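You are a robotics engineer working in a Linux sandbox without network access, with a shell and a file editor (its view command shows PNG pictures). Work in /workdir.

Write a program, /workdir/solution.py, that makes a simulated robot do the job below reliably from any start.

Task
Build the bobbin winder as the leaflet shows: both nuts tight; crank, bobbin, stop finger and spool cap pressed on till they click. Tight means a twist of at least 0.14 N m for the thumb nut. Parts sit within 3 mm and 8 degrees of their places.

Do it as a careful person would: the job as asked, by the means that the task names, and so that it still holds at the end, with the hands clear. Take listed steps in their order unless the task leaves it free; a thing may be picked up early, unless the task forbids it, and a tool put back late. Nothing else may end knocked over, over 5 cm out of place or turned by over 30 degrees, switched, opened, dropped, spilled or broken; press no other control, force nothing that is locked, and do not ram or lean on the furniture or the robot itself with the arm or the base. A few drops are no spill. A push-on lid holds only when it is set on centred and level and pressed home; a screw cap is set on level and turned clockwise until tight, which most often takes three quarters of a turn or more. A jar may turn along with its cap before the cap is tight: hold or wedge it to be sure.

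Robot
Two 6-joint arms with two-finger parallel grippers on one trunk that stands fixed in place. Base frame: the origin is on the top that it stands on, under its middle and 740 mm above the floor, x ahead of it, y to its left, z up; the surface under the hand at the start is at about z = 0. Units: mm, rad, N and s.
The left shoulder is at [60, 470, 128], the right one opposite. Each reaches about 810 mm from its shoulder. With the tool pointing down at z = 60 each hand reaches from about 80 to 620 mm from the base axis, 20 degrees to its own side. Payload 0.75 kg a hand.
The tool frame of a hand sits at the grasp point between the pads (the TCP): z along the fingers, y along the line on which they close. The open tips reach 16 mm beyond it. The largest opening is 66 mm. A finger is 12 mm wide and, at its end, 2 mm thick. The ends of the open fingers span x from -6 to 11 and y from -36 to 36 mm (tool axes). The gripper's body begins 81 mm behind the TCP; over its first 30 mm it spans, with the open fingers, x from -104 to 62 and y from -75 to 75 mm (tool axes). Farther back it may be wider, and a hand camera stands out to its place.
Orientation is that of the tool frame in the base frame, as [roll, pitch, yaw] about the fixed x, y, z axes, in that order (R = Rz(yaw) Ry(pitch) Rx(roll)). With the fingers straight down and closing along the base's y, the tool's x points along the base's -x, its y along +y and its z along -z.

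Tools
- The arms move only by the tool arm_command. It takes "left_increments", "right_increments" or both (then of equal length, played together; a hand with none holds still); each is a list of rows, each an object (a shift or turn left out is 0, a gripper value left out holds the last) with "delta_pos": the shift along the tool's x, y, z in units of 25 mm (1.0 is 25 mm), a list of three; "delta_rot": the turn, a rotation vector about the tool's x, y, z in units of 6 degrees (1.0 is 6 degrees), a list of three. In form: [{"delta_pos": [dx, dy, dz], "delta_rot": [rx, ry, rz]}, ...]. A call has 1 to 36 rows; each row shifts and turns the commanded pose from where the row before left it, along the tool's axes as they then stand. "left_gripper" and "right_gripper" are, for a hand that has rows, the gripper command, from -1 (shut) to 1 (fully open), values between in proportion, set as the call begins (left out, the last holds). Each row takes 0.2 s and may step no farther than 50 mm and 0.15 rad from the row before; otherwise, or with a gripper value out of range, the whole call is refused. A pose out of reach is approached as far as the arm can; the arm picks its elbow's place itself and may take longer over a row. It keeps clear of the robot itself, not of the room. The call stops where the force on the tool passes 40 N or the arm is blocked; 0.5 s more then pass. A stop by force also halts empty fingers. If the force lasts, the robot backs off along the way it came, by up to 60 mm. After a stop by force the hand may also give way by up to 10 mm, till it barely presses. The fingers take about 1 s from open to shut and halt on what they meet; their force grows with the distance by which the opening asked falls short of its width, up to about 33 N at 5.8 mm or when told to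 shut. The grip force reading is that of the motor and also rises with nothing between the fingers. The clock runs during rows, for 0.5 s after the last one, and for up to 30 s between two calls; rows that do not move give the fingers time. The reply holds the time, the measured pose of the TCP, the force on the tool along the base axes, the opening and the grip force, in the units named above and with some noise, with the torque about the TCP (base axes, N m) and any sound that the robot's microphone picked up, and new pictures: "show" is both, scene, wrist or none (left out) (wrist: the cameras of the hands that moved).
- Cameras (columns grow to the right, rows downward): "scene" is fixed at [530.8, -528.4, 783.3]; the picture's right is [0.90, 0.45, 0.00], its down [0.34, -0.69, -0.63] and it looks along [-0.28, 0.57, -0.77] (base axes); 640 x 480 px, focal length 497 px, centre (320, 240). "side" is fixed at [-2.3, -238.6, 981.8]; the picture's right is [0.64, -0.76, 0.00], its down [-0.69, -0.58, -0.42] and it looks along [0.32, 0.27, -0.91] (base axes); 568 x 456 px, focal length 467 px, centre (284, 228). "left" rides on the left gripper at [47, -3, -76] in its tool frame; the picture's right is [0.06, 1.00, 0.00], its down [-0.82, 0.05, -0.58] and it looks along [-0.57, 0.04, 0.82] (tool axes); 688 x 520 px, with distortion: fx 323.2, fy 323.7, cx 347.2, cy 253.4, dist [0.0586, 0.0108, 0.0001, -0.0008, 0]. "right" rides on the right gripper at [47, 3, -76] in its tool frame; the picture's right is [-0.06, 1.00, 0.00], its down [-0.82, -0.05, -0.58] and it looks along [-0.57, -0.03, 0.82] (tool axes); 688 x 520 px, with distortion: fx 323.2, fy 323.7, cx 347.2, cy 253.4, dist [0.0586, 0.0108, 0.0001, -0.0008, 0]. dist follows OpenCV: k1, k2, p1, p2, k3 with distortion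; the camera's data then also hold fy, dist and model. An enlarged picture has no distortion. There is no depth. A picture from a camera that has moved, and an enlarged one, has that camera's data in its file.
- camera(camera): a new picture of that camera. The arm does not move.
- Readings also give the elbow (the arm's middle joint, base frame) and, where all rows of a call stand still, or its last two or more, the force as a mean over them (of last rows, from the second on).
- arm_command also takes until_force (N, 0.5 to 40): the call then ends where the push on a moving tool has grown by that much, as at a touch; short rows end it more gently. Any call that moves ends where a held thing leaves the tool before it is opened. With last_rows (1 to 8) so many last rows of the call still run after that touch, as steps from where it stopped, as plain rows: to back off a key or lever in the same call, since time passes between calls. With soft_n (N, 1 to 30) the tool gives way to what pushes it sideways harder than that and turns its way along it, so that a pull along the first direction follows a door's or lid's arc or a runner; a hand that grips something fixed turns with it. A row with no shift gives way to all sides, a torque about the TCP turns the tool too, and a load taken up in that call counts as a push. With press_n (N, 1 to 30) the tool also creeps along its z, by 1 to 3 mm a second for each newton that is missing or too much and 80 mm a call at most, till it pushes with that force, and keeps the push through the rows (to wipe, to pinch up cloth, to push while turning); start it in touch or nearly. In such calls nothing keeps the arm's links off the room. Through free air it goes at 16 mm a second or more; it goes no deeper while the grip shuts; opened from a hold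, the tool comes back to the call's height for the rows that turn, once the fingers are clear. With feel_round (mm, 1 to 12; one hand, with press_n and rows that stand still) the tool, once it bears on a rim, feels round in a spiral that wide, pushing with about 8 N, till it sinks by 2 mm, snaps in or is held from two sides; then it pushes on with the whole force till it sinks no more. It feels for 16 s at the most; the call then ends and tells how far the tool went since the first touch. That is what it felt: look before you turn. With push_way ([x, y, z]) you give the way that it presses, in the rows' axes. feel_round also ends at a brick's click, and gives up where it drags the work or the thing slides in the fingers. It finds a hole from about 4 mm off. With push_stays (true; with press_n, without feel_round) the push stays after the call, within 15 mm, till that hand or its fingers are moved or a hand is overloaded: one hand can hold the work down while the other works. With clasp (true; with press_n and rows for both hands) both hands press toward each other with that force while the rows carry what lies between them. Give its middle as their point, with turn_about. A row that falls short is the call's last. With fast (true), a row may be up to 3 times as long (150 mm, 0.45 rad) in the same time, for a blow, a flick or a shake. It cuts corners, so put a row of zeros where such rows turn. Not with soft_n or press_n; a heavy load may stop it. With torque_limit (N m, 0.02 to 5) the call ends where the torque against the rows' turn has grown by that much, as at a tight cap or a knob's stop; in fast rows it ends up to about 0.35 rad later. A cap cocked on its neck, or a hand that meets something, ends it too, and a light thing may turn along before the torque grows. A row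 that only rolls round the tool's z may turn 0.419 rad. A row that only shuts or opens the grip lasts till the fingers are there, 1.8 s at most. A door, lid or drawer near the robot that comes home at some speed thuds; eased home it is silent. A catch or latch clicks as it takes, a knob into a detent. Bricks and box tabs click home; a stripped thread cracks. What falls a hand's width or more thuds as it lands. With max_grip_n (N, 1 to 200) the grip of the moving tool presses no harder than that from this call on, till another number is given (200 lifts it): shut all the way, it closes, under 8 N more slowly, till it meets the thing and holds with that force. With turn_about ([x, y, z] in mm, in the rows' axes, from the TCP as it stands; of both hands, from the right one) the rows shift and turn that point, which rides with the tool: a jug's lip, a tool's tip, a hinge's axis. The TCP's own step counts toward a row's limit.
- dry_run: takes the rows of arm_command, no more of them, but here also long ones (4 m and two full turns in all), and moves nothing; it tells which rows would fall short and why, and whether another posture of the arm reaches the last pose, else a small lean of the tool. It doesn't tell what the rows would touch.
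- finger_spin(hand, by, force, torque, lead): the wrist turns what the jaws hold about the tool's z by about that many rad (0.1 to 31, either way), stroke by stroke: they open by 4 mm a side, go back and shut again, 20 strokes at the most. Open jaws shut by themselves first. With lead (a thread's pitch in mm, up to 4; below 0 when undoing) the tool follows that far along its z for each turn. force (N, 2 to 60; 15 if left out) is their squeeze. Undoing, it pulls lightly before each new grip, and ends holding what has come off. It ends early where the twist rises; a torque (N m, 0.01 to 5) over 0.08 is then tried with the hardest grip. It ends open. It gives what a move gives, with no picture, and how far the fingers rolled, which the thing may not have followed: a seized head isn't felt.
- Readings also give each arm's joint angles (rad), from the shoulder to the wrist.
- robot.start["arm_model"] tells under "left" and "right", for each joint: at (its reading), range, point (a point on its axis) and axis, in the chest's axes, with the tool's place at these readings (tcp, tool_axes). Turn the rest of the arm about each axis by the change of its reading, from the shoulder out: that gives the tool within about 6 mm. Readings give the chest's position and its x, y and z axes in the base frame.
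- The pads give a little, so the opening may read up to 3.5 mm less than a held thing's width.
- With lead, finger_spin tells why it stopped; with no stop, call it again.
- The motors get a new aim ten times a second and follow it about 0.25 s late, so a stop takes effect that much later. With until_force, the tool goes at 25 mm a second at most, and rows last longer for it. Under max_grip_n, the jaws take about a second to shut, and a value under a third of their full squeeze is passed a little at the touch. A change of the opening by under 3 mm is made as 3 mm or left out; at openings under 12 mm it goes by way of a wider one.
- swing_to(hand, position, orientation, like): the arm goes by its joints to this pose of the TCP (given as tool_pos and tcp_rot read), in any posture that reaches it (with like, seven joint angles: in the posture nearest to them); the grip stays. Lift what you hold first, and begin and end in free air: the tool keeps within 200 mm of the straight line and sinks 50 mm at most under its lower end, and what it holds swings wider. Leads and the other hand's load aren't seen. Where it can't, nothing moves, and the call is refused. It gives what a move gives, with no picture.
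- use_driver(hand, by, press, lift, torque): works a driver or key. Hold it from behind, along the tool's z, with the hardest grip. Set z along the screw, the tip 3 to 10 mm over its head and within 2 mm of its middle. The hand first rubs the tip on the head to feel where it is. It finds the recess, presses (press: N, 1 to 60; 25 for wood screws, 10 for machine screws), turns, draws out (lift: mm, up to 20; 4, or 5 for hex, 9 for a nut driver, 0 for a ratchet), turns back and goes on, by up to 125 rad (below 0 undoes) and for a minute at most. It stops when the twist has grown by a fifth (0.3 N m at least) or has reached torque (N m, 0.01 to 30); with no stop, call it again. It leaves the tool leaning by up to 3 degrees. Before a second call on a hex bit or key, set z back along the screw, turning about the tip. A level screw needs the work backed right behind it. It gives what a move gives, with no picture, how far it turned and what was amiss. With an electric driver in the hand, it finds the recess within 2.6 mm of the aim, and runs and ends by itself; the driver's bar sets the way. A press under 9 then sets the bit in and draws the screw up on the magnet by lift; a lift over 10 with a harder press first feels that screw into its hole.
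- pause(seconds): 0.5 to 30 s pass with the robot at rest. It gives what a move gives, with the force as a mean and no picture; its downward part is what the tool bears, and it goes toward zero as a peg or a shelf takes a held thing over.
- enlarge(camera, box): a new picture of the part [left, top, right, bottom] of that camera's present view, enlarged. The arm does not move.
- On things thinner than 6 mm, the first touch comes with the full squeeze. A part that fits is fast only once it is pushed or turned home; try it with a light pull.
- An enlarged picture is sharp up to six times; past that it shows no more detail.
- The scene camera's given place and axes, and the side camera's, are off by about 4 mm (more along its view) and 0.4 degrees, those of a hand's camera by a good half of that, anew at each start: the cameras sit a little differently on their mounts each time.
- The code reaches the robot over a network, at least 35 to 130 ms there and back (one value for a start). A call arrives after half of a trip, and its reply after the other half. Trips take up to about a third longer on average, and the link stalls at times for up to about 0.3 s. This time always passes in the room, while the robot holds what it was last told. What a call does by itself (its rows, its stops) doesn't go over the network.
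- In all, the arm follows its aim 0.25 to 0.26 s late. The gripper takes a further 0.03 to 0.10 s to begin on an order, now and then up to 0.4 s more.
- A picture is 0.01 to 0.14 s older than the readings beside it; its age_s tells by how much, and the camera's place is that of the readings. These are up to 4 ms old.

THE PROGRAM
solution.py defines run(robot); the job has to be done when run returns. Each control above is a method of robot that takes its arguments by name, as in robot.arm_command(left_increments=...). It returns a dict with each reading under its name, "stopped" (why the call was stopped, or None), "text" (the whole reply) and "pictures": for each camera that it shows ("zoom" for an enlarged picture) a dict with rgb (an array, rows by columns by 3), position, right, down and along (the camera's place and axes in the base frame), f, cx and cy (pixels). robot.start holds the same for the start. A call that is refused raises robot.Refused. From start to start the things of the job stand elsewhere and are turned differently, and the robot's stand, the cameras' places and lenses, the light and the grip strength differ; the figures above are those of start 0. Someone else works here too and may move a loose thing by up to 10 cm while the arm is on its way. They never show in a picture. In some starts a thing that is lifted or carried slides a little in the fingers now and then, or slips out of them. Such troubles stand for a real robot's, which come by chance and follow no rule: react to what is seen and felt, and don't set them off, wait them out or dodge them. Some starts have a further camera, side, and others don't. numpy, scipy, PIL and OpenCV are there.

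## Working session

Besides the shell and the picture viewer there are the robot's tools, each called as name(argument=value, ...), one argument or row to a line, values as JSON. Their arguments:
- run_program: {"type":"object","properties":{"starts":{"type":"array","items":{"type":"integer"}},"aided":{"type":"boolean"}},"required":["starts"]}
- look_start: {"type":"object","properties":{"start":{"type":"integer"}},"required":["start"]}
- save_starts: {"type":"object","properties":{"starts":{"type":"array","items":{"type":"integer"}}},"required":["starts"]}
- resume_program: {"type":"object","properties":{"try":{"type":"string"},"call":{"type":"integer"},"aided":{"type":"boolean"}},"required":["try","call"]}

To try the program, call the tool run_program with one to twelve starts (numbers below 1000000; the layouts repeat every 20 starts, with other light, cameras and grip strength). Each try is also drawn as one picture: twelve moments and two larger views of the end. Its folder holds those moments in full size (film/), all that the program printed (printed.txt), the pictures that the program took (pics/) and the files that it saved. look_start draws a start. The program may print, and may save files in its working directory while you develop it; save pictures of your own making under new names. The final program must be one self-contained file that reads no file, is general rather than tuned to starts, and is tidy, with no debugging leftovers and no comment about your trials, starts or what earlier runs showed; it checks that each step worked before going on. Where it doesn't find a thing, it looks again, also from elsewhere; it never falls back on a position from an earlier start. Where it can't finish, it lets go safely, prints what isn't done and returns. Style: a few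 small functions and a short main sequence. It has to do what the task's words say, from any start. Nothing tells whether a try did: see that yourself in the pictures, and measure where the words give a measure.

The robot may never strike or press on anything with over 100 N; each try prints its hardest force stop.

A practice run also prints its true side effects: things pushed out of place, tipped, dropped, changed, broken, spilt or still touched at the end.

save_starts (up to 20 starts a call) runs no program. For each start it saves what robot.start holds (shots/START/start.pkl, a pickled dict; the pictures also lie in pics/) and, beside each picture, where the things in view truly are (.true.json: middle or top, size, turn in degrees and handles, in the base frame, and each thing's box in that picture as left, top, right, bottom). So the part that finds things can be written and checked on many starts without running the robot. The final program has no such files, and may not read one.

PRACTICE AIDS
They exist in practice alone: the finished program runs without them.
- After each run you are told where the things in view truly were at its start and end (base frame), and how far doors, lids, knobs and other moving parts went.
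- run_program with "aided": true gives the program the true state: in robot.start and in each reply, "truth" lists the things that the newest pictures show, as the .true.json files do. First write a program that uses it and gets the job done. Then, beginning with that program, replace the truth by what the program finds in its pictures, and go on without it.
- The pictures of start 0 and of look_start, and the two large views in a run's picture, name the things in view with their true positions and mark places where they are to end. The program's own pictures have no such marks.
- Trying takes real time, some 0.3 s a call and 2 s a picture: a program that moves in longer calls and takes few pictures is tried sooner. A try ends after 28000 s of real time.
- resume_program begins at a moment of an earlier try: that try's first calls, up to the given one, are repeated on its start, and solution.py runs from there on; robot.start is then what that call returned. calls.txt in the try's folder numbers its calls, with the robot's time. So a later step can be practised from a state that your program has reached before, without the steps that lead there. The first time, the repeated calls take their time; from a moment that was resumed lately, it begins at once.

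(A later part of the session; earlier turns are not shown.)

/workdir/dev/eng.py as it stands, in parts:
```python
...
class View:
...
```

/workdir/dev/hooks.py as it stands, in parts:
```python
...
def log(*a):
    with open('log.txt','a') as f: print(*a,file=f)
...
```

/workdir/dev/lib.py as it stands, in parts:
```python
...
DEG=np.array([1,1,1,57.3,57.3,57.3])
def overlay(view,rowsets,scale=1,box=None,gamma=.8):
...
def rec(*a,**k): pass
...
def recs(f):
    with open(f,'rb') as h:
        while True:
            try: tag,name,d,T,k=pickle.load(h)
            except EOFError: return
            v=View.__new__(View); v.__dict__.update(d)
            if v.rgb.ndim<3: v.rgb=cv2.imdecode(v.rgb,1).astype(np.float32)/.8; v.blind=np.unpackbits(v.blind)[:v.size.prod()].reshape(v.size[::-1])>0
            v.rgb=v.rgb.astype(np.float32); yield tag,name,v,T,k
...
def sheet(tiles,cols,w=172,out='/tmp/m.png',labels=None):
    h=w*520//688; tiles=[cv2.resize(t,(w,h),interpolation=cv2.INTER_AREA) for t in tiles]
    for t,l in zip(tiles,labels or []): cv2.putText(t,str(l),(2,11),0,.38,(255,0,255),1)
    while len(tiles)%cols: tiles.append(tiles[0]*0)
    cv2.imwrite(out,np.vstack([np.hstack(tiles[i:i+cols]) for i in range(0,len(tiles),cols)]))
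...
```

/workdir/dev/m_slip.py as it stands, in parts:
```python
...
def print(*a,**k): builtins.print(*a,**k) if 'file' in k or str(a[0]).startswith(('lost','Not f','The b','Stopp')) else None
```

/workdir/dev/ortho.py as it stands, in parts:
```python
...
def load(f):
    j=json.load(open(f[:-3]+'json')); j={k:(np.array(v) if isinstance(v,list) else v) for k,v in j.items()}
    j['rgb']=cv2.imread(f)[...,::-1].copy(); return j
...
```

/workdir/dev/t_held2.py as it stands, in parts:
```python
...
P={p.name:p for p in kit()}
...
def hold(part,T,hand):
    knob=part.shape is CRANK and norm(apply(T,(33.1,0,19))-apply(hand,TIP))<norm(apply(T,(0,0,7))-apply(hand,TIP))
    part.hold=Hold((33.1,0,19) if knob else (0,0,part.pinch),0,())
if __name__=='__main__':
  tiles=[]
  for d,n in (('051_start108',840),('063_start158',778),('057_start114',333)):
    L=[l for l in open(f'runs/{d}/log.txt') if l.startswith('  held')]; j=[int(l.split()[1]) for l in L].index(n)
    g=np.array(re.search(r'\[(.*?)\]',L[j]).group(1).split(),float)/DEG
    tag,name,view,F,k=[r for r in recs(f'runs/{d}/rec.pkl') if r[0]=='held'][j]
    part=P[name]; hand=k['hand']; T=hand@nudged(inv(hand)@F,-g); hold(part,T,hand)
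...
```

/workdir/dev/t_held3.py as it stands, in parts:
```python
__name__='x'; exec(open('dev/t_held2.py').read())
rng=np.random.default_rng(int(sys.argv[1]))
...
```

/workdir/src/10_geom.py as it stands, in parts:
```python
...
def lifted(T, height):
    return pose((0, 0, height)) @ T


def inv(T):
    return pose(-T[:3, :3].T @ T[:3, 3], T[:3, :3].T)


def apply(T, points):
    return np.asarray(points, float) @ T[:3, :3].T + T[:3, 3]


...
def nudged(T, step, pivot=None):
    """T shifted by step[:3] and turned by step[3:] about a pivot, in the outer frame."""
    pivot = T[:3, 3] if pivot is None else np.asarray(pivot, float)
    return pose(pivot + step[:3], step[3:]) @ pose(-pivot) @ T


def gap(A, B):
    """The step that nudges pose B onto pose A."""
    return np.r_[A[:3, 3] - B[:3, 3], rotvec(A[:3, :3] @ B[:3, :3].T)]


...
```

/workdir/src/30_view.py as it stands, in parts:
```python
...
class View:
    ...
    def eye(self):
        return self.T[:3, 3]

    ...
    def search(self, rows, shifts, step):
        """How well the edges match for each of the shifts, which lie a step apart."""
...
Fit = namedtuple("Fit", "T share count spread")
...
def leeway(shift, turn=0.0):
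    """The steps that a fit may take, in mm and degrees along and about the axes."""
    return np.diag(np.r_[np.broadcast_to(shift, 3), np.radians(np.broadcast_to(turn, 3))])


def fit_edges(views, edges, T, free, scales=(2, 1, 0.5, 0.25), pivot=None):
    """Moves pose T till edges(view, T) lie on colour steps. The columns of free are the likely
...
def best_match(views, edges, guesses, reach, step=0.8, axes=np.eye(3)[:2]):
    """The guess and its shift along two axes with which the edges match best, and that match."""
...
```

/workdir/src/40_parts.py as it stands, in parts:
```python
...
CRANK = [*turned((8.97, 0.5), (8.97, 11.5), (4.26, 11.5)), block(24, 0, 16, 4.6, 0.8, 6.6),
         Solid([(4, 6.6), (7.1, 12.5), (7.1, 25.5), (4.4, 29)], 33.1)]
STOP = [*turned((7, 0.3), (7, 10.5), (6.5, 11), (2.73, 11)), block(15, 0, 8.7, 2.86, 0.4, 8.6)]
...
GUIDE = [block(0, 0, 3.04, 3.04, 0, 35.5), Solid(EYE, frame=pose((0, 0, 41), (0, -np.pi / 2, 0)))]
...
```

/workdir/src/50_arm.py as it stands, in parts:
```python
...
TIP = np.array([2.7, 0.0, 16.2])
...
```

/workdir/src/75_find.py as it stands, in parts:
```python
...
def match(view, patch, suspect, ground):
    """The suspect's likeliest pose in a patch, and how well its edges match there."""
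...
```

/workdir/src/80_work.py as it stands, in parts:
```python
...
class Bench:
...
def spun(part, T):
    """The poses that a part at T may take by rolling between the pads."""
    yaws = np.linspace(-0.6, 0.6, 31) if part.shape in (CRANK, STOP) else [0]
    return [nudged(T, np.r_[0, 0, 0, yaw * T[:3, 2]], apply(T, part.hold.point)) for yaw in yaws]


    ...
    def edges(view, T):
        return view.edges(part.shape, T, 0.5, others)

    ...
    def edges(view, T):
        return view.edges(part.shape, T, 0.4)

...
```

View /tmp/m.png

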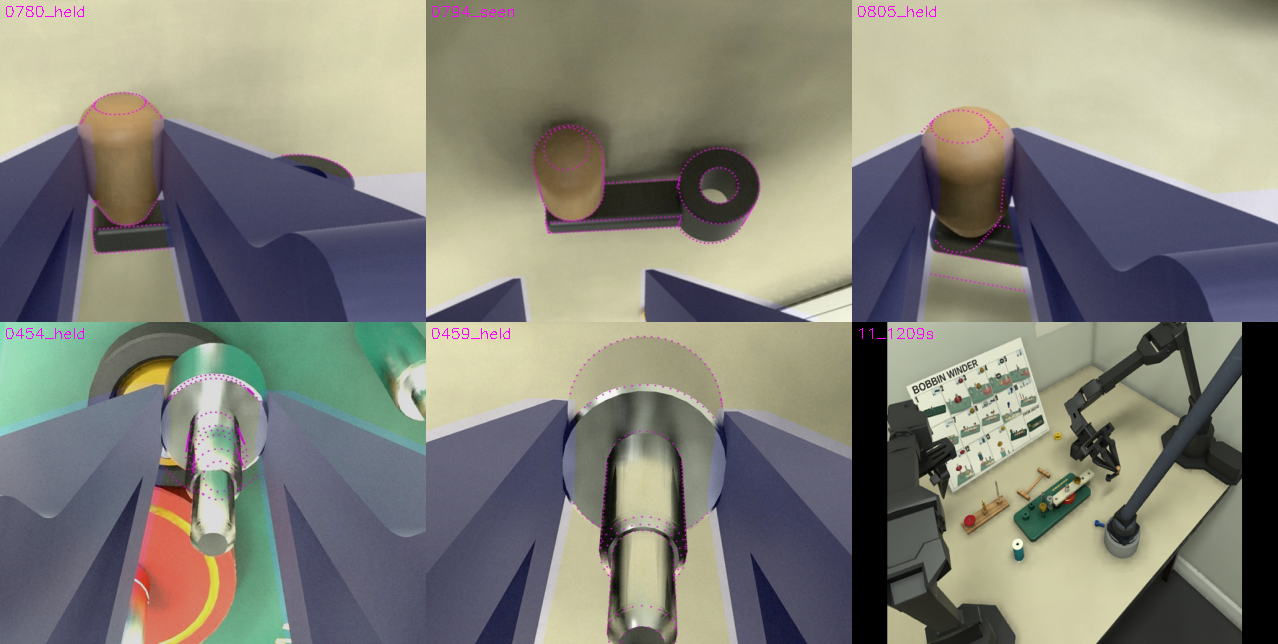

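```bash
cd /workdir; export OMP_NUM_THREADS=1; python3 - <<'E'
import glob,re
import numpy as np
np.set_printoptions(precision=1,suppress=True,linewidth=200)
for f in sorted(glob.glob('runs/0[456]*/log.txt')):
    if int(f[5:8])<47 or f[5:8] in('059','064'): continue
    name=None
    for l in open(f):
        if l.startswith('PLAN'): name=re.match(r'PLAN (.*?) (left|right)',l).group(1)
        m=re.search(r'^  held (\d+) \[(.*?)\].*share ([\d.]+) ([\d.]+) pinch \[(.*?)\]',l)
        if m:
            v=np.array(m.group(2).split(),float); p=np.array(m.group(5).split(),float)
            if abs(v[4])>7 or abs(v[2])>3.5: print(f[5:-8],name,m.group(1),v,m.group(3),m.group(4),p, 'R' if __import__('os').path.exists(f[:-7]+'rec.pkl') else '')
E
```

```text
047_start88 crank 899 [ -0.2  -0.    3.1   0.6 -10.9  -1.8] 0.54 0.61 [ 4.7  0.  14.6] 
047_start88 felt pad 1071 [-0.2  0.   4.  -0.   1.   0. ] 0.76 0.65 [ 3.8  0.1 15.2] 
047_start93 crank 667 [-1.3 -0.3  3.   1.8 -9.5  6.2] 0.57 0.66 [ 3.1 -0.1 14.2] R
051_start106 spool pin 980 [-15.7  -3.8  -5.3  -0.7 -13.8   0.1] 0.79 0.83 [-0.1 -4.4  6.1] 
051_start108 crank 840 [ -1.5   0.9  15.8  -7.5 -15.8  -0.6] 0.27 0.38 [ 3.8  0.5 18.1] R
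055_start106 spool pin 1177 [  3.5   0.1  11.4  -0.4 -13.4   0.1] 0.69 0.76 [ 8.2 -0.  17.6] R
056_start106 spool pin 1218 [-0.  -0.1  8.6 -0.  -0.5 -0. ] 0.79 0.87 [ 3.2 -0.1 21.2] R
057_start111 idler hub 142 [-0.2  0.1  5.  -0.1 -0.1 -0. ] 0.77 0.86 [ 3.2  0.  15.8] 
057_start111 spindle 228 [-0.3  0.1  6.9 -0.1 -2.3  0. ] 0.65 0.83 [ 2.1  0.1 18.3] 
057_start113 bridge plate 240 [-1.   0.4  8.5 -5.1  3.   0.5] 0.35 0.88 [ 1.1  0.  14.6] R
057_start113 crank 677 [ -3.9  -0.4   3.6   0.2 -13.1   0.6] 0.58 0.69 [ 0.8 -0.5 14.4] R
057_start114 bridge plate 333 [ -1.5  -0.1  -7.3   0.5 -17.5  -0.4] 0.29 0.38 [ 4.3 -0.1  5.8] R
058_start124 bridge plate 264 [ 0.   0.   3.7 -0.4 -0.  -0.1] 0.87 0.87 [ 3.7 -0.  15.1] R
058_start126 rubber tyre 183 [-0.4 -0.   4.2 -0.1  0.3 -0. ] 0.81 0.81 [ 2.2 -0.  14.9] 
061_start146 crank 827 [ -7.5  -0.1   5.7  -8.8  -0.2 -11.7] 0.42 0.50 [ 2.8 -0.5 14.9] 
061_start149 thread guide 1056 [-3.2  0.1  8.7 -0.5 -7.2  1.7] 0.66 0.81 [ 3.8 -0.  20.8] 
063_start158 crank 778 [-12.3   5.4  11.4 -21.7  -1.4 -23.5] 0.22 0.37 [ 2.6  0.1 14.7] 
065_start172 bridge plate 295 [ 1.2 -0.  -0.   0.3  9.6  0.9] 0.54 0.88 [ 4.6  0.  11.8] 
068_start211 spindle 454 [ -4.9   0.1   5.6  -0.7 -19.1  -0.2] 0.60 0.74 [ 0.1  0.1 16.7] R
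068_start211 spindle 459 [ 4.3  0.1  5.5 -0.1 20.3 -0. ] 0.68 0.83 [ 1.7  0.1 21.7] R
068_start217 crank 805 [-10.8  -4.4 -21.9 -10.5 -37.5  10.7] 0.29 0.37 [ 2.  -1.9 11.5] R
```

```bash
cd /workdir; export OMP_NUM_THREADS=1; cat > /tmp/a2.py <<'E'
exec(open('dev/t_held2.py').read().split("if __name__")[0])
def case(d,n):
    L=[l for l in open(f'runs/{d}/log.txt') if l.startswith('  held')]; j=[int(l.split()[1]) for l in L].index(n)
    g=np.array(re.search(r'\[(.*?)\]',L[j]).group(1).split(),float)/DEG
    tag,name,view,F,k=[r for r in recs(f'runs/{d}/rec.pkl') if r[0]=='held'][j]
    part=P[name]; hand=k['hand']; T=hand@nudged(inv(hand)@F,-g); hold(part,T,hand)
    return part,view,T,hand
tiles=[]
for d,n in (('068_start217',805),('068_start211',454)):
    part,view,T,hand=case(d,n)
    axes=hand[:3,:3]; pinch=apply(hand,TIP-(0,0,5)); edges=lambda view,T:view.edges(part.shape,T,0.4)
    free=np.kron(np.eye(2),axes)@leeway((1,0.5,0.7),1.5 if part.yaws else (0.5,1.5,0))
    res=[]
    for turn in np.linspace(-1,1,21):
        G,s=best_match([view],edges,spun(part,nudged(T,np.r_[0,0,0,turn*axes[:,1]],pinch))[::3] or [T],11,0.7,axes.T[::2])
        f=fit_edges([view],edges,G,free,(1,0.5,0.25,0.12),pinch)
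        res.append((f.share,f.T)); print(d,'%.1f %.2f %.2f %d'%(turn,s,f.share,f.count),gap(inv(hand)@f.T,inv(hand)@T)*DEG,apply(inv(hand)@f.T,part.hold.point))
    res.sort(key=lambda r:-r[0])
    tiles+=[overlay(view,[view.edges(part.shape,X,.6)]) for X in (T,res[0][1])]
sheet(tiles,2,520)
E
python3 -W ignore /tmp/a2.py
```

```text
068_start217 -1.0 0.41 0.42 105 [ -3.    -4.97 -37.07 -32.22 -56.54   8.95] [ 2.   -0.44 13.  ]
068_start217 -0.9 0.43 0.44 109 [ -5.73  -3.25 -32.69 -24.66 -51.11   8.94] [ 2.18 -0.27 12.28]
068_start217 -0.8 0.47 0.45 108 [ -6.66  -2.15 -29.83 -19.6  -44.08   8.42] [ 2.97 -0.21 10.32]
068_start217 -0.7 0.52 0.45 101 [ -6.62  -1.92 -29.49 -18.14 -40.23   8.67] [ 3.72 -0.16  8.69]
068_start217 -0.6 0.55 0.46 105 [ -5.18  -1.2  -30.09 -16.11 -32.66   8.48] [5.67 0.09 4.48]
068_start217 -0.5 0.56 0.58 138 [ -8.07  -1.32 -18.26 -12.8  -26.31   8.63] [ 3.19 -0.16 12.37]
068_start217 -0.4 0.61 0.61 150 [ -7.24  -1.45 -18.82 -10.96 -23.33   8.98] [ 4.25 -0.16  9.81]
068_start217 -0.3 0.60 0.56 137 [ -5.84  -1.57 -21.53 -11.37 -19.62   9.94] [ 5.83 -0.12  6.18]
068_start217 -0.2 0.49 0.46 98 [ -6.16  -1.95 -22.95 -16.09 -12.72  13.3 ] [6.34 0.05 5.37]
068_start217 -0.1 0.38 0.36 83 [-15.04  -2.05 -21.1  -15.12  -6.01  14.28] [-2.79 -0.02  4.53]
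068_start217 0.0 0.35 0.33 76 [-20.06  -3.7   -5.06 -13.13   1.63  16.41] [-7.94 -1.12 17.04]
068_start217 0.1 0.36 0.41 98 [-18.69  -5.1  -12.57 -19.59   7.22  22.11] [-4.44 -1.24 11.16]
068_start217 0.2 0.33 0.27 53 [-10.48  -4.18   3.46 -16.    11.1   22.46] [ 2.93 -0.21 23.98]
068_start217 0.3 0.33 0.25 46 [ -7.38  -3.52   1.52 -15.7   16.42  23.33] [ 5.21  0.4  20.31]
068_start217 0.4 0.42 0.28 43 [ -9.81  -3.46   9.16 -15.02  21.69  23.33] [ 1.4   0.1  26.23]
068_start217 0.5 0.25 0.18 61 [ -5.3   -4.07   0.44 -18.25  26.27  29.84] [ 8.08  1.33 17.14]
068_start217 0.6 0.28 0.29 71 [  0.74  -3.6  -10.91 -14.34  35.96  24.69] [ 8.39 -0.64  2.62]
068_start217 0.7 0.32 0.29 65 [ -2.56  -6.17  -9.59 -15.51  36.93  32.6 ] [ 8.32 -0.43  2.8 ]
068_start217 0.8 0.32 0.22 65 [ -1.41  -5.25  -6.1  -12.81  41.57  32.63] [7.35 0.42 4.11]
068_start217 0.9 0.32 0.31 122 [ -0.41  -6.2   -1.42 -10.86  48.65  34.75] [ 6.17 -0.13  6.38]
068_start217 1.0 0.28 0.20 82 [-0.45 -7.18  6.92 -6.72 53.81 35.2 ] [ 3.16 -0.62 12.23]
068_start211 -1.0 0.24 0.52 269 [-17.11  -0.05   1.01   0.02 -54.5   -0.01] [-8.15 -0.02 15.05]
068_start211 -0.9 0.31 0.54 275 [-15.41  -0.1    2.04   0.25 -50.88  -0.12] [-6.75 -0.05 15.68]
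068_start211 -0.8 0.35 0.59 308 [-15.59  -0.08   1.22  -0.45 -44.92   0.19] [-7.49 -0.1  14.24]
068_start211 -0.7 0.37 0.61 320 [-16.49  -0.09   6.93  -0.53 -39.7    0.19] [-8.93 -0.12 19.47]
068_start211 -0.6 0.34 0.65 309 [ -4.25   0.03  -5.36   0.18 -34.24  -0.06] [2.69 0.08 6.72]
068_start211 -0.5 0.34 0.71 314 [ -7.04   0.09  10.33  -0.39 -23.16   0.1 ] [-1.45  0.06 21.68]
068_start211 -0.4 0.53 0.72 233 [  2.65  -0.27  -4.41   0.14 -24.44  -0.03] [ 8.4  -0.22  7.01]
068_start211 -0.3 0.46 0.73 367 [ -5.9    0.06   8.92  -0.39 -17.92   0.06] [-0.99  0.03 20.01]
068_start211 -0.2 0.38 0.66 354 [ -0.73   0.27  10.24  -0.7  -11.91   0.07] [ 3.36  0.2  21.12]
068_start211 -0.1 0.38 0.67 352 [ -0.67   0.24  10.18  -0.62 -10.13   0.03] [ 3.18  0.19 21.01]
068_start211 0.0 0.42 0.85 415 [-0.04  0.19  9.15 -0.87  0.25 -0.  ] [ 2.36  0.1  19.86]
068_start211 0.1 0.32 0.74 367 [ 0.08  0.19  9.2  -0.77  2.65 -0.04] [ 2.15  0.11 19.92]
068_start211 0.2 0.30 0.56 267 [-4.54 -0.23  8.6  -0.24 11.16 -0.02] [-3.65 -0.24 19.47]
068_start211 0.3 0.31 0.49 207 [-2.12 -0.19  4.54 -0.31 16.85 -0.05] [-2.  -0.2 15.6]
068_start211 0.4 0.32 0.51 220 [-2.95  0.1   7.75 -0.43 21.67 -0.09] [-3.46  0.07 19.03]
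068_start211 0.5 0.29 0.59 287 [ 2.28  0.82  9.6   0.14 27.38  0.03] [ 1.04  0.87 21.22]
068_start211 0.6 0.27 0.50 222 [ 5.11 -0.24  4.16 -0.08 36.34 -0.02] [ 2.81 -0.22 16.44]
068_start211 0.7 0.27 0.48 213 [ 5.08  0.55  5.41  0.01 38.84  0.  ] [ 2.51  0.58 17.91]
068_start211 0.8 0.19 0.45 214 [ 5.59  0.66  5.76  0.09 44.4   0.04] [ 2.44  0.7  18.78]
068_start211 0.9 0.17 0.46 164 [ 1.27  0.62  5.6   0.33 52.02  0.16] [-2.59  0.67 19.41]
068_start211 1.0 0.19 0.49 206 [16.95  0.23  7.2  -0.1  57.65 -0.05] [12.64  0.25 21.65]
```

```bash
cd /workdir; cat runs/0[3-6]*/printed.txt | grep "not where it was" | sort | uniq -c | sort -rn; for f in runs/0[4-6]*/log.txt; do n=${f:5:3}; [ $n = 059 -o $n = 064 -o $n = 041 ] && continue; grep -H -m1 "TROUBLE" $f | grep -E "(plate|pin|guide|felt pad) is not where" | cut -c1-150; done; sed -n 78,130p src/60_calib.py; cat dev/t_held3.py
```

```text
     13 thread guide: the thread guide is not where it was
     11 bridge plate: the bridge plate is not where it was
      9 drive wheel: the drive wheel is not where it was
      9 crank: the crank is not where it was
      8 thumb nut: the thumb nut is not where it was
      7 idler hub: the idler hub is not where it was
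      6 bobbin: the bobbin is not where it was
      5 thread spool: the thread spool is not where it was
      5 spool pin: the spool pin is not where it was
      3 stop finger: the stop finger is not where it was
      2 spool cap: the spool cap is not where it was
      1 spool pin: the base is not where it was
      1 rubber tyre: the rubber tyre is not where it was
      1 rubber tyre: the base is not where it was
      1 felt pad: the felt pad is not where it was
    return best_match(views, edges, guesses, 15, 3)


UNKNOWN = [(FIXTURES + [block(250, 0, 400, 700, 0, 95)], np.eye(4))]


def park(arm, things=UNKNOWN):
    arm.sync()
    travel(arm, hand_at((300, 380 * arm.sign, 170), 0), things)


def first_sight(arm, edges=bare_base, least=0.68):
    """Looks for the base from high above till its whole shape fits."""
    spots = [(250, 0), (150, 0), (350, 0), (250, 120 * arm.sign)] * 3
    target, yaw = spots.pop(0), 0.0
    for _ in range(10):
        T = arm.viewpoint(np.r_[target, 16], 340, yaw, 0.1, -0.4 * arm.sign)
        if arm.posture(T) is not None:
            arm.go(T)
        view = arm.look()
        guess = spot_base(view)
        if guess is not None:
            fit = fit_base(view, [guess, guess @ upright(0, 0, 0, np.pi)], (6, 4, 3), edges)
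            if fit.share > least:
                return view, fit
        if guess is None or norm(guess[:2, 3] - target) < 15:
            target = spots.pop(0)
        else:
            target, yaw = guess[:2, 3], yaw_of(guess)
    raise Failure("the base was not found")


def calibrate(arms):
    """Finds the base and the leaflet, and by looking from several postures the arms' errors."""
    sights, leaflets = [], []
    for arm in arms:
        view, fit = first_sight(arm)
        sights.append(sight_of(arm, view, fit))
        views, base = [view], reconcile(arms, sights, fit.T)
        for distance, yaw, lean, roll in ((210, 0, -0.1, 0.1), (230, 0.9, -0.45, 0), (290, 1.6, -0.55, 0),
                                          (220, 1.2, 0, 0), (220, -0.5, -0.1, 0.3), (200, 0.2, 0.1, 0)):
            T = arm.viewpoint(apply(base, (0, 0, 16)), distance, -yaw * arm.sign, lean, -roll * arm.sign)
            if arm.posture(T) is not None:
                arm.go(T)
                view = arm.look()
                fit = fit_base(view, [base], (4, 3))
                if fit.share > 0.68:
                    sights.append(sight_of(arm, view, fit))
                    views.append(view)
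                    base = reconcile(arms, sights, base)
        leaflets.append(find_leaflet(views))
        park(arm)
    return base, base @ max(leaflets, key=lambda found: found[1])[0]
__name__='x'; exec(open('dev/t_held2.py').read())
rng=np.random.default_rng(int(sys.argv[1]))
files=sorted(f for f in _g.glob('runs/0[4-9]*/rec.pkl') if int(f[5:8])>=44)[int(sys.argv[1])::2][-9:]
out=[]
for f in files:
    for tag,name,view,F,k in recs(f):
        if tag!='held' or name not in('crank','stop finger'): continue
        part=P[name]; hand=k['hand']; hold(part,F,hand); axes=hand[:3,:3]; pinch=apply(hand,TIP-(0,0,5))
        if fit_edges([view],lambda v,T:v.edges(part.shape,T,.4),F,leeway(.3,.3),(.25,.12)).share<.55: continue
        for kind in ('none','spin','swing'):
            T=F
            if kind!='none': T=nudged(T,np.r_[0,0,0,rng.uniform(-.4,.4)*(1 if kind=='spin' else .2)*T[:3,2]],apply(T,part.hold.point))
            if kind=='swing': T=nudged(T,np.r_[axes@(rng.uniform(-3,3),0,rng.uniform(-5,1)),rng.choice([-1,1])*rng.uniform(.15,.55)*axes[:,1]],pinch)
            r=[]
            for fn in old,new:
                t=time.time(); g=gap(fn(part,view,T,hand).T,F)*DEG; r+=[norm(g[:3])<3 and norm(g[3:])<5,time.time()-t]
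            out.append((name,kind,*r))
for name in('crank','stop finger'):
    for kind in('none','spin','swing'):
        R=np.array([x[2:] for x in out if x[:2]==(name,kind)],float); print(name,kind,len(R),R.mean(0))
```

```bash
cd /workdir; export OMP_NUM_THREADS=1; ls runs/*/rec.pkl | wc -l; cat > dev/t_held4.py <<'E'
__name__='x'; exec(open('dev/t_held2.py').read())
def wide_(part,view,T,hand,n=13,reach=8,step=.7,thin=3):
    axes=hand[:3,:3]; pinch=apply(hand,TIP-(0,0,5)); edges=lambda view,T:view.edges(part.shape,T,0.4)
    free=np.kron(np.eye(2),axes)@leeway((1,0.5,0.7),1.5 if part.yaws else (0.5,1.5,0))
    def refined(guesses,*search):
        return fit_edges([view],edges,best_match([view],edges,guesses,*search)[0],free,(1,0.5,0.25,0.12),pinch)
    kept=refined(spun(part,T),1.5*(part.shape in(CRANK,STOP)),0.5)
    swung=[lifted(nudged(T,np.r_[0,0,0,turn*axes[:,1]],pinch),-3) for turn in np.linspace(-0.6,0.6,n)]
    fits=[refined(spun(part,at)[::thin],reach,step,axes.T[::2]) for at in swung]
    fits=[f for f in fits if f.share>kept.share+0.04 and f.count>0.95*kept.count]
    return max(fits,key=lambda f:f.share,default=kept)
if len(sys.argv)>1:
  rng=np.random.default_rng(int(sys.argv[1]))
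  files=sorted(f for f in _g.glob('runs/0[4-9]*/rec.pkl') if int(f[5:8])>=44)[int(sys.argv[1])::2][-int(sys.argv[2]):]
  out=[]
  for f in files:
    for tag,name,view,F,k in recs(f):
        if tag!='held': continue
        part=P[name]; hand=k['hand']; hold(part,F,hand); axes=hand[:3,:3]; pinch=apply(hand,TIP-(0,0,5))
        if fit_edges([view],lambda v,T:v.edges(part.shape,T,.4),F,leeway(.3,.3),(.25,.12)).share<.55: continue
        for kind in ('none','slide','swing'):
            T=nudged(F,np.r_[axes@(rng.normal(0,.5),0,rng.normal(0,.5)),0,0,0])
            if kind=='slide': T=lifted(T,rng.uniform(3,10))
            if kind=='swing':
                if not part.yaws: continue
                if part.shape in(CRANK,STOP): T=nudged(T,np.r_[0,0,0,rng.uniform(-.25,.25)*T[:3,2]],apply(T,part.hold.point))
                T=nudged(T,np.r_[0,0,rng.uniform(0,4),rng.choice([-1,1])*rng.uniform(.15,.5)*axes[:,1]],pinch)
            r=[]
            for fn in new,wide_:
                t=time.time(); g=gap(fn(part,view,T,hand).T,F)*DEG; r+=[norm(g[:3])<2.5 and norm(g[3:5+bool(part.yaws)])<5,time.time()-t]
            if kind=='none' and not r[2]: print(f,name,g)
            out.append((name,kind,*r))
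  pickle.dump(out,open(f'/tmp/h{sys.argv[1]}.pkl','wb'))
E
(timeout 560 python3 -W ignore dev/t_held4.py 0 4 & timeout 560 python3 -W ignore dev/t_held4.py 1 4; wait); cat > /tmp/hs.py <<'E'
import pickle,numpy as np
np.set_printoptions(precision=2,suppress=True)
out=sum((pickle.load(open(f'/tmp/h{i}.pkl','rb')) for i in(0,1)),[])
for name in dict.fromkeys(x[0] for x in out):
    print('%-13s'%name,*[(kind,len(R),R.mean(0)) for kind in('none','slide','swing') for R in [np.array([x[2:] for x in out if x[:2]==(name,kind)],float)] if len(R)])
E
python3 /tmp/hs.py | sed 's/array//g'
```

```text
110
drive wheel   ('none', 9, ([1.  , 0.46, 1.  , 1.04])) ('slide', 9, ([1.  , 0.45, 1.  , 1.04]))
idler hub     ('none', 8, ([1.  , 0.26, 1.  , 0.51])) ('slide', 8, ([1.  , 0.26, 1.  , 0.52]))
rubber tyre   ('none', 9, ([1.  , 0.23, 1.  , 0.47])) ('slide', 9, ([0.67, 0.22, 1.  , 0.46]))
spindle       ('none', 8, ([1.  , 0.26, 1.  , 0.44])) ('slide', 8, ([0.88, 0.25, 1.  , 0.44]))
bridge plate  ('none', 9, ([1.  , 0.35, 1.  , 0.64])) ('slide', 9, ([1.  , 0.31, 1.  , 0.61])) ('swing', 9, ([1.  , 0.31, 1.  , 0.61]))
thumb nut     ('none', 21, ([1.  , 0.21, 1.  , 0.36])) ('slide', 21, ([1.  , 0.2 , 1.  , 0.35]))
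bobbin        ('none', 9, ([1.  , 0.25, 1.  , 0.44])) ('slide', 9, ([0.67, 0.24, 0.89, 0.43]))
crank         ('none', 20, ([1.  , 0.53, 1.  , 1.47])) ('slide', 20, ([0.85, 0.51, 0.9 , 1.44])) ('swing', 20, ([0.7 , 0.51, 1.  , 1.45]))
stop finger   ('none', 8, ([1.  , 0.34, 1.  , 1.  ])) ('slide', 8, ([0.5 , 0.33, 0.88, 0.99])) ('swing', 8, ([0.62, 0.32, 1.  , 0.98]))
thread guide  ('none', 12, ([1.  , 0.23, 1.  , 0.36])) ('slide', 12, ([0.5 , 0.23, 0.58, 0.36])) ('swing', 12, ([0.5 , 0.23, 0.42, 0.36]))
spool pin     ('none', 7, ([1.  , 0.16, 1.  , 0.24])) ('slide', 7, ([0.29, 0.15, 0.86, 0.23]))
felt pad      ('none', 7, ([1.  , 0.16, 1.  , 0.27])) ('slide', 7, ([0.86, 0.15, 1.  , 0.27]))
thread spool  ('none', 7, ([1.  , 0.27, 1.  , 0.45])) ('slide', 7, ([1.  , 0.26, 1.  , 0.47]))
spool cap     ('none', 10, ([1.  , 0.24, 1.  , 0.44])) ('slide', 10, ([1.  , 0.24, 0.9 , 0.44]))
```

```bash
cd /workdir; export OMP_NUM_THREADS=1; cat > /tmp/a3.py <<'E'
import sys; sys.argv=sys.argv[:1]
exec(open('dev/t_held4.py').read())
files=sorted(f for f in _g.glob('runs/0[4-9]*/rec.pkl') if int(f[5:8])>=44)[-34:]
C=[]
for f in files:
    for r in recs(f):
        if r[0]=='held' and r[1] in('thread guide','spool pin'): r[2].grains={}; C.append((f,*r))
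pickle.dump(C,open('/tmp/guide.pkl','wb')) if 0 else None
import gzip
D=[(f,tag,name,{k:(v.astype(np.float16) if k=='rgb' else v) for k,v in view.__dict__.items()},F,k) for f,tag,name,view,F,k in C]
pickle.dump(D,open('/tmp/guide.pkl','wb')); print(len(D))
G=[c for c in C if c[2]=='thread guide'][:6]
sheet([overlay(c[3],[c[3].edges(GUIDE,c[4],.8)]) for c in G],3,420)
E
python3 -W ignore /tmp/a3.py
```

```text
75
```

View /tmp/m.png

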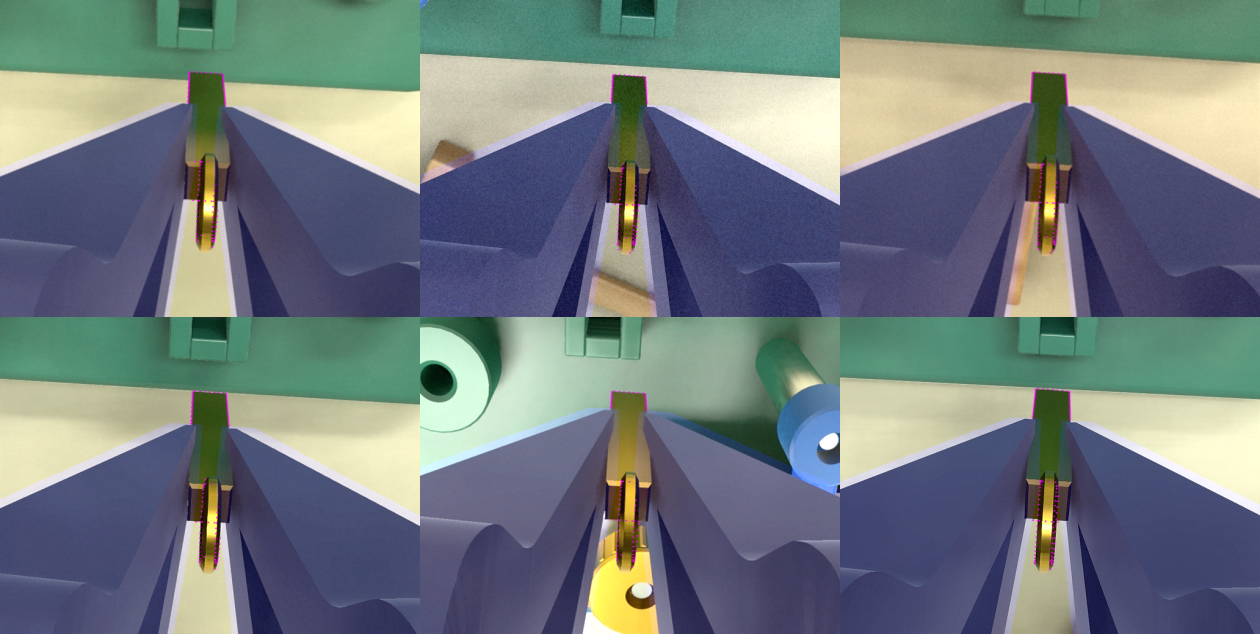

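```bash
cd /workdir; export OMP_NUM_THREADS=1; cat > /tmp/a4.py <<'E'
import sys; sys.argv=sys.argv[:1]
exec(open('dev/t_held4.py').read())
def cands(part,view,T,hand,n=13,reach=8,step=.7,thin=3):
    axes=hand[:3,:3]; pinch=apply(hand,TIP-(0,0,5)); edges=lambda view,T:view.edges(part.shape,T,0.4)
    free=np.kron(np.eye(2),axes)@leeway((1,0.5,0.7),1.5 if part.yaws else (0.5,1.5,0))
    def refined(guesses,*search):
        return fit_edges([view],edges,best_match([view],edges,guesses,*search)[0],free,(1,0.5,0.25,0.12),pinch)
    kept=refined(spun(part,T),1.5*(part.shape in(CRANK,STOP)),0.5)
    drop=refined([lifted(at,-z) for at in spun(part,T)[::thin] for z in np.arange(2,12,.7)],1,.5)
    turns=np.linspace(-0.6,0.6,n)
    fits=[refined(spun(part,lifted(nudged(T,np.r_[0,0,0,turn*axes[:,1]],pinch),-3))[::thin],reach,step,axes.T[::2]) for turn in turns]
    return kept,drop,fits,turns
rng=np.random.default_rng(0); out=[]
for f,tag,name,d,F,k in pickle.load(open('/tmp/guide.pkl','rb')):
    view=View.__new__(View); view.__dict__.update(d); view.rgb=view.rgb.astype(np.float32)
    part=P[name]; hand=k['hand']; hold(part,F,hand); axes=hand[:3,:3]; pinch=apply(hand,TIP-(0,0,5))
    if fit_edges([view],lambda v,T:v.edges(part.shape,T,.4),F,leeway(.3,.3),(.25,.12)).share<.6: continue
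    for kind in ('none','slide','slide','swing'):
        T=nudged(F,np.r_[axes@(rng.normal(0,.5),0,rng.normal(0,.5)),0,0,0])
        if kind=='slide': T=lifted(T,rng.uniform(3,10))
        if kind=='swing': T=nudged(T,np.r_[0,0,rng.uniform(0,4),rng.choice([-1,1])*rng.uniform(.15,.5)*axes[:,1]],pinch)
        out.append((name,kind,F,T,pinch,*cands(part,view,T,hand)))
pickle.dump([(a,b,F,T,p,tuple(k),tuple(d),[tuple(x) for x in f],t) for a,b,F,T,p,k,d,f,t in out],open('/tmp/c.pkl','wb'))
E
python3 -W ignore /tmp/a4.py; cat > /tmp/a5.py <<'E'
exec(open('dev/lib.py').read())
O=pickle.load(open('/tmp/c.pkl','rb'))
def plain(k,d,f,t,T,p):
    return max([x for x in f if x.share>k.share+.04 and x.count>.95*k.count],key=lambda x:x.share,default=k)
def ladder(m,usedrop):
    def g(k,d,f,t,T,p):
        fit=k
        for x in [d]*usedrop+[f[i] for i in np.argsort(abs(t))]:
            if x.share>fit.share+m and x.count>.95*k.count: fit=x
        return fit
    return g
def prior(a,usedrop):
    def g(k,d,f,t,T,p):
        return max([k._replace(share=k.share+.04)]+[x for x in [d]*usedrop+f if x.count>.95*k.count],key=lambda x:x.share-a*norm(gap(x.T,T)[3:]))
    return g
def two(m):
    def g(k,d,f,t,T,p):
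        fit=k
        for x in (d,max([x for x in f if x.count>.95*k.count],key=lambda x:x.share,default=k)):
            if x.share>fit.share+m and x.count>.95*k.count: fit=x
        return fit
    return g
for label,fn in [('plain',plain),('lad.04',ladder(.04,0)),('lad.04d',ladder(.04,1)),('pr.2',prior(.2,0)),('pr.2d',prior(.2,1)),('pr.4d',prior(.4,1)),('two',two(.04))]:
    S={}
    for name,kind,F,T,p,k,d,f,t in O:
        g=gap(fn(Fit(*k),Fit(*d),[Fit(*x) for x in f],t,T,p).T,F)*DEG
        S.setdefault((name[:6],kind),[]).append(norm(g[:2])<1.5 and abs(g[2])<2.5 and norm(g[3:5])<5)
    print('%-8s'%label,*['%s/%s %d %.2f |'%(*k,len(v),np.mean(v)) for k,v in S.items()])
E
python3 -W ignore /tmp/a5.py
```

```text
plain    thread/none 44 1.00 | thread/slide 88 0.74 | thread/swing 44 0.61 | spool /none 31 0.97 | spool /slide 62 0.79 | spool /swing 31 0.52 |
lad.04   thread/none 44 1.00 | thread/slide 88 0.75 | thread/swing 44 0.52 | spool /none 31 0.97 | spool /slide 62 0.79 | spool /swing 31 0.42 |
lad.04d  thread/none 44 1.00 | thread/slide 88 0.80 | thread/swing 44 0.52 | spool /none 31 0.97 | spool /slide 62 0.95 | spool /swing 31 0.42 |
pr.2     thread/none 44 1.00 | thread/slide 88 0.75 | thread/swing 44 0.55 | spool /none 31 0.97 | spool /slide 62 0.82 | spool /swing 31 0.45 |
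pr.2d    thread/none 44 1.00 | thread/slide 88 0.80 | thread/swing 44 0.52 | spool /none 31 0.97 | spool /slide 62 0.94 | spool /swing 31 0.35 |
pr.4d    thread/none 44 1.00 | thread/slide 88 0.81 | thread/swing 44 0.48 | spool /none 31 0.97 | spool /slide 62 0.97 | spool /swing 31 0.23 |
two      thread/none 44 1.00 | thread/slide 88 0.80 | thread/swing 44 0.61 | spool /none 31 0.97 | spool /slide 62 0.95 | spool /swing 31 0.42 |
```

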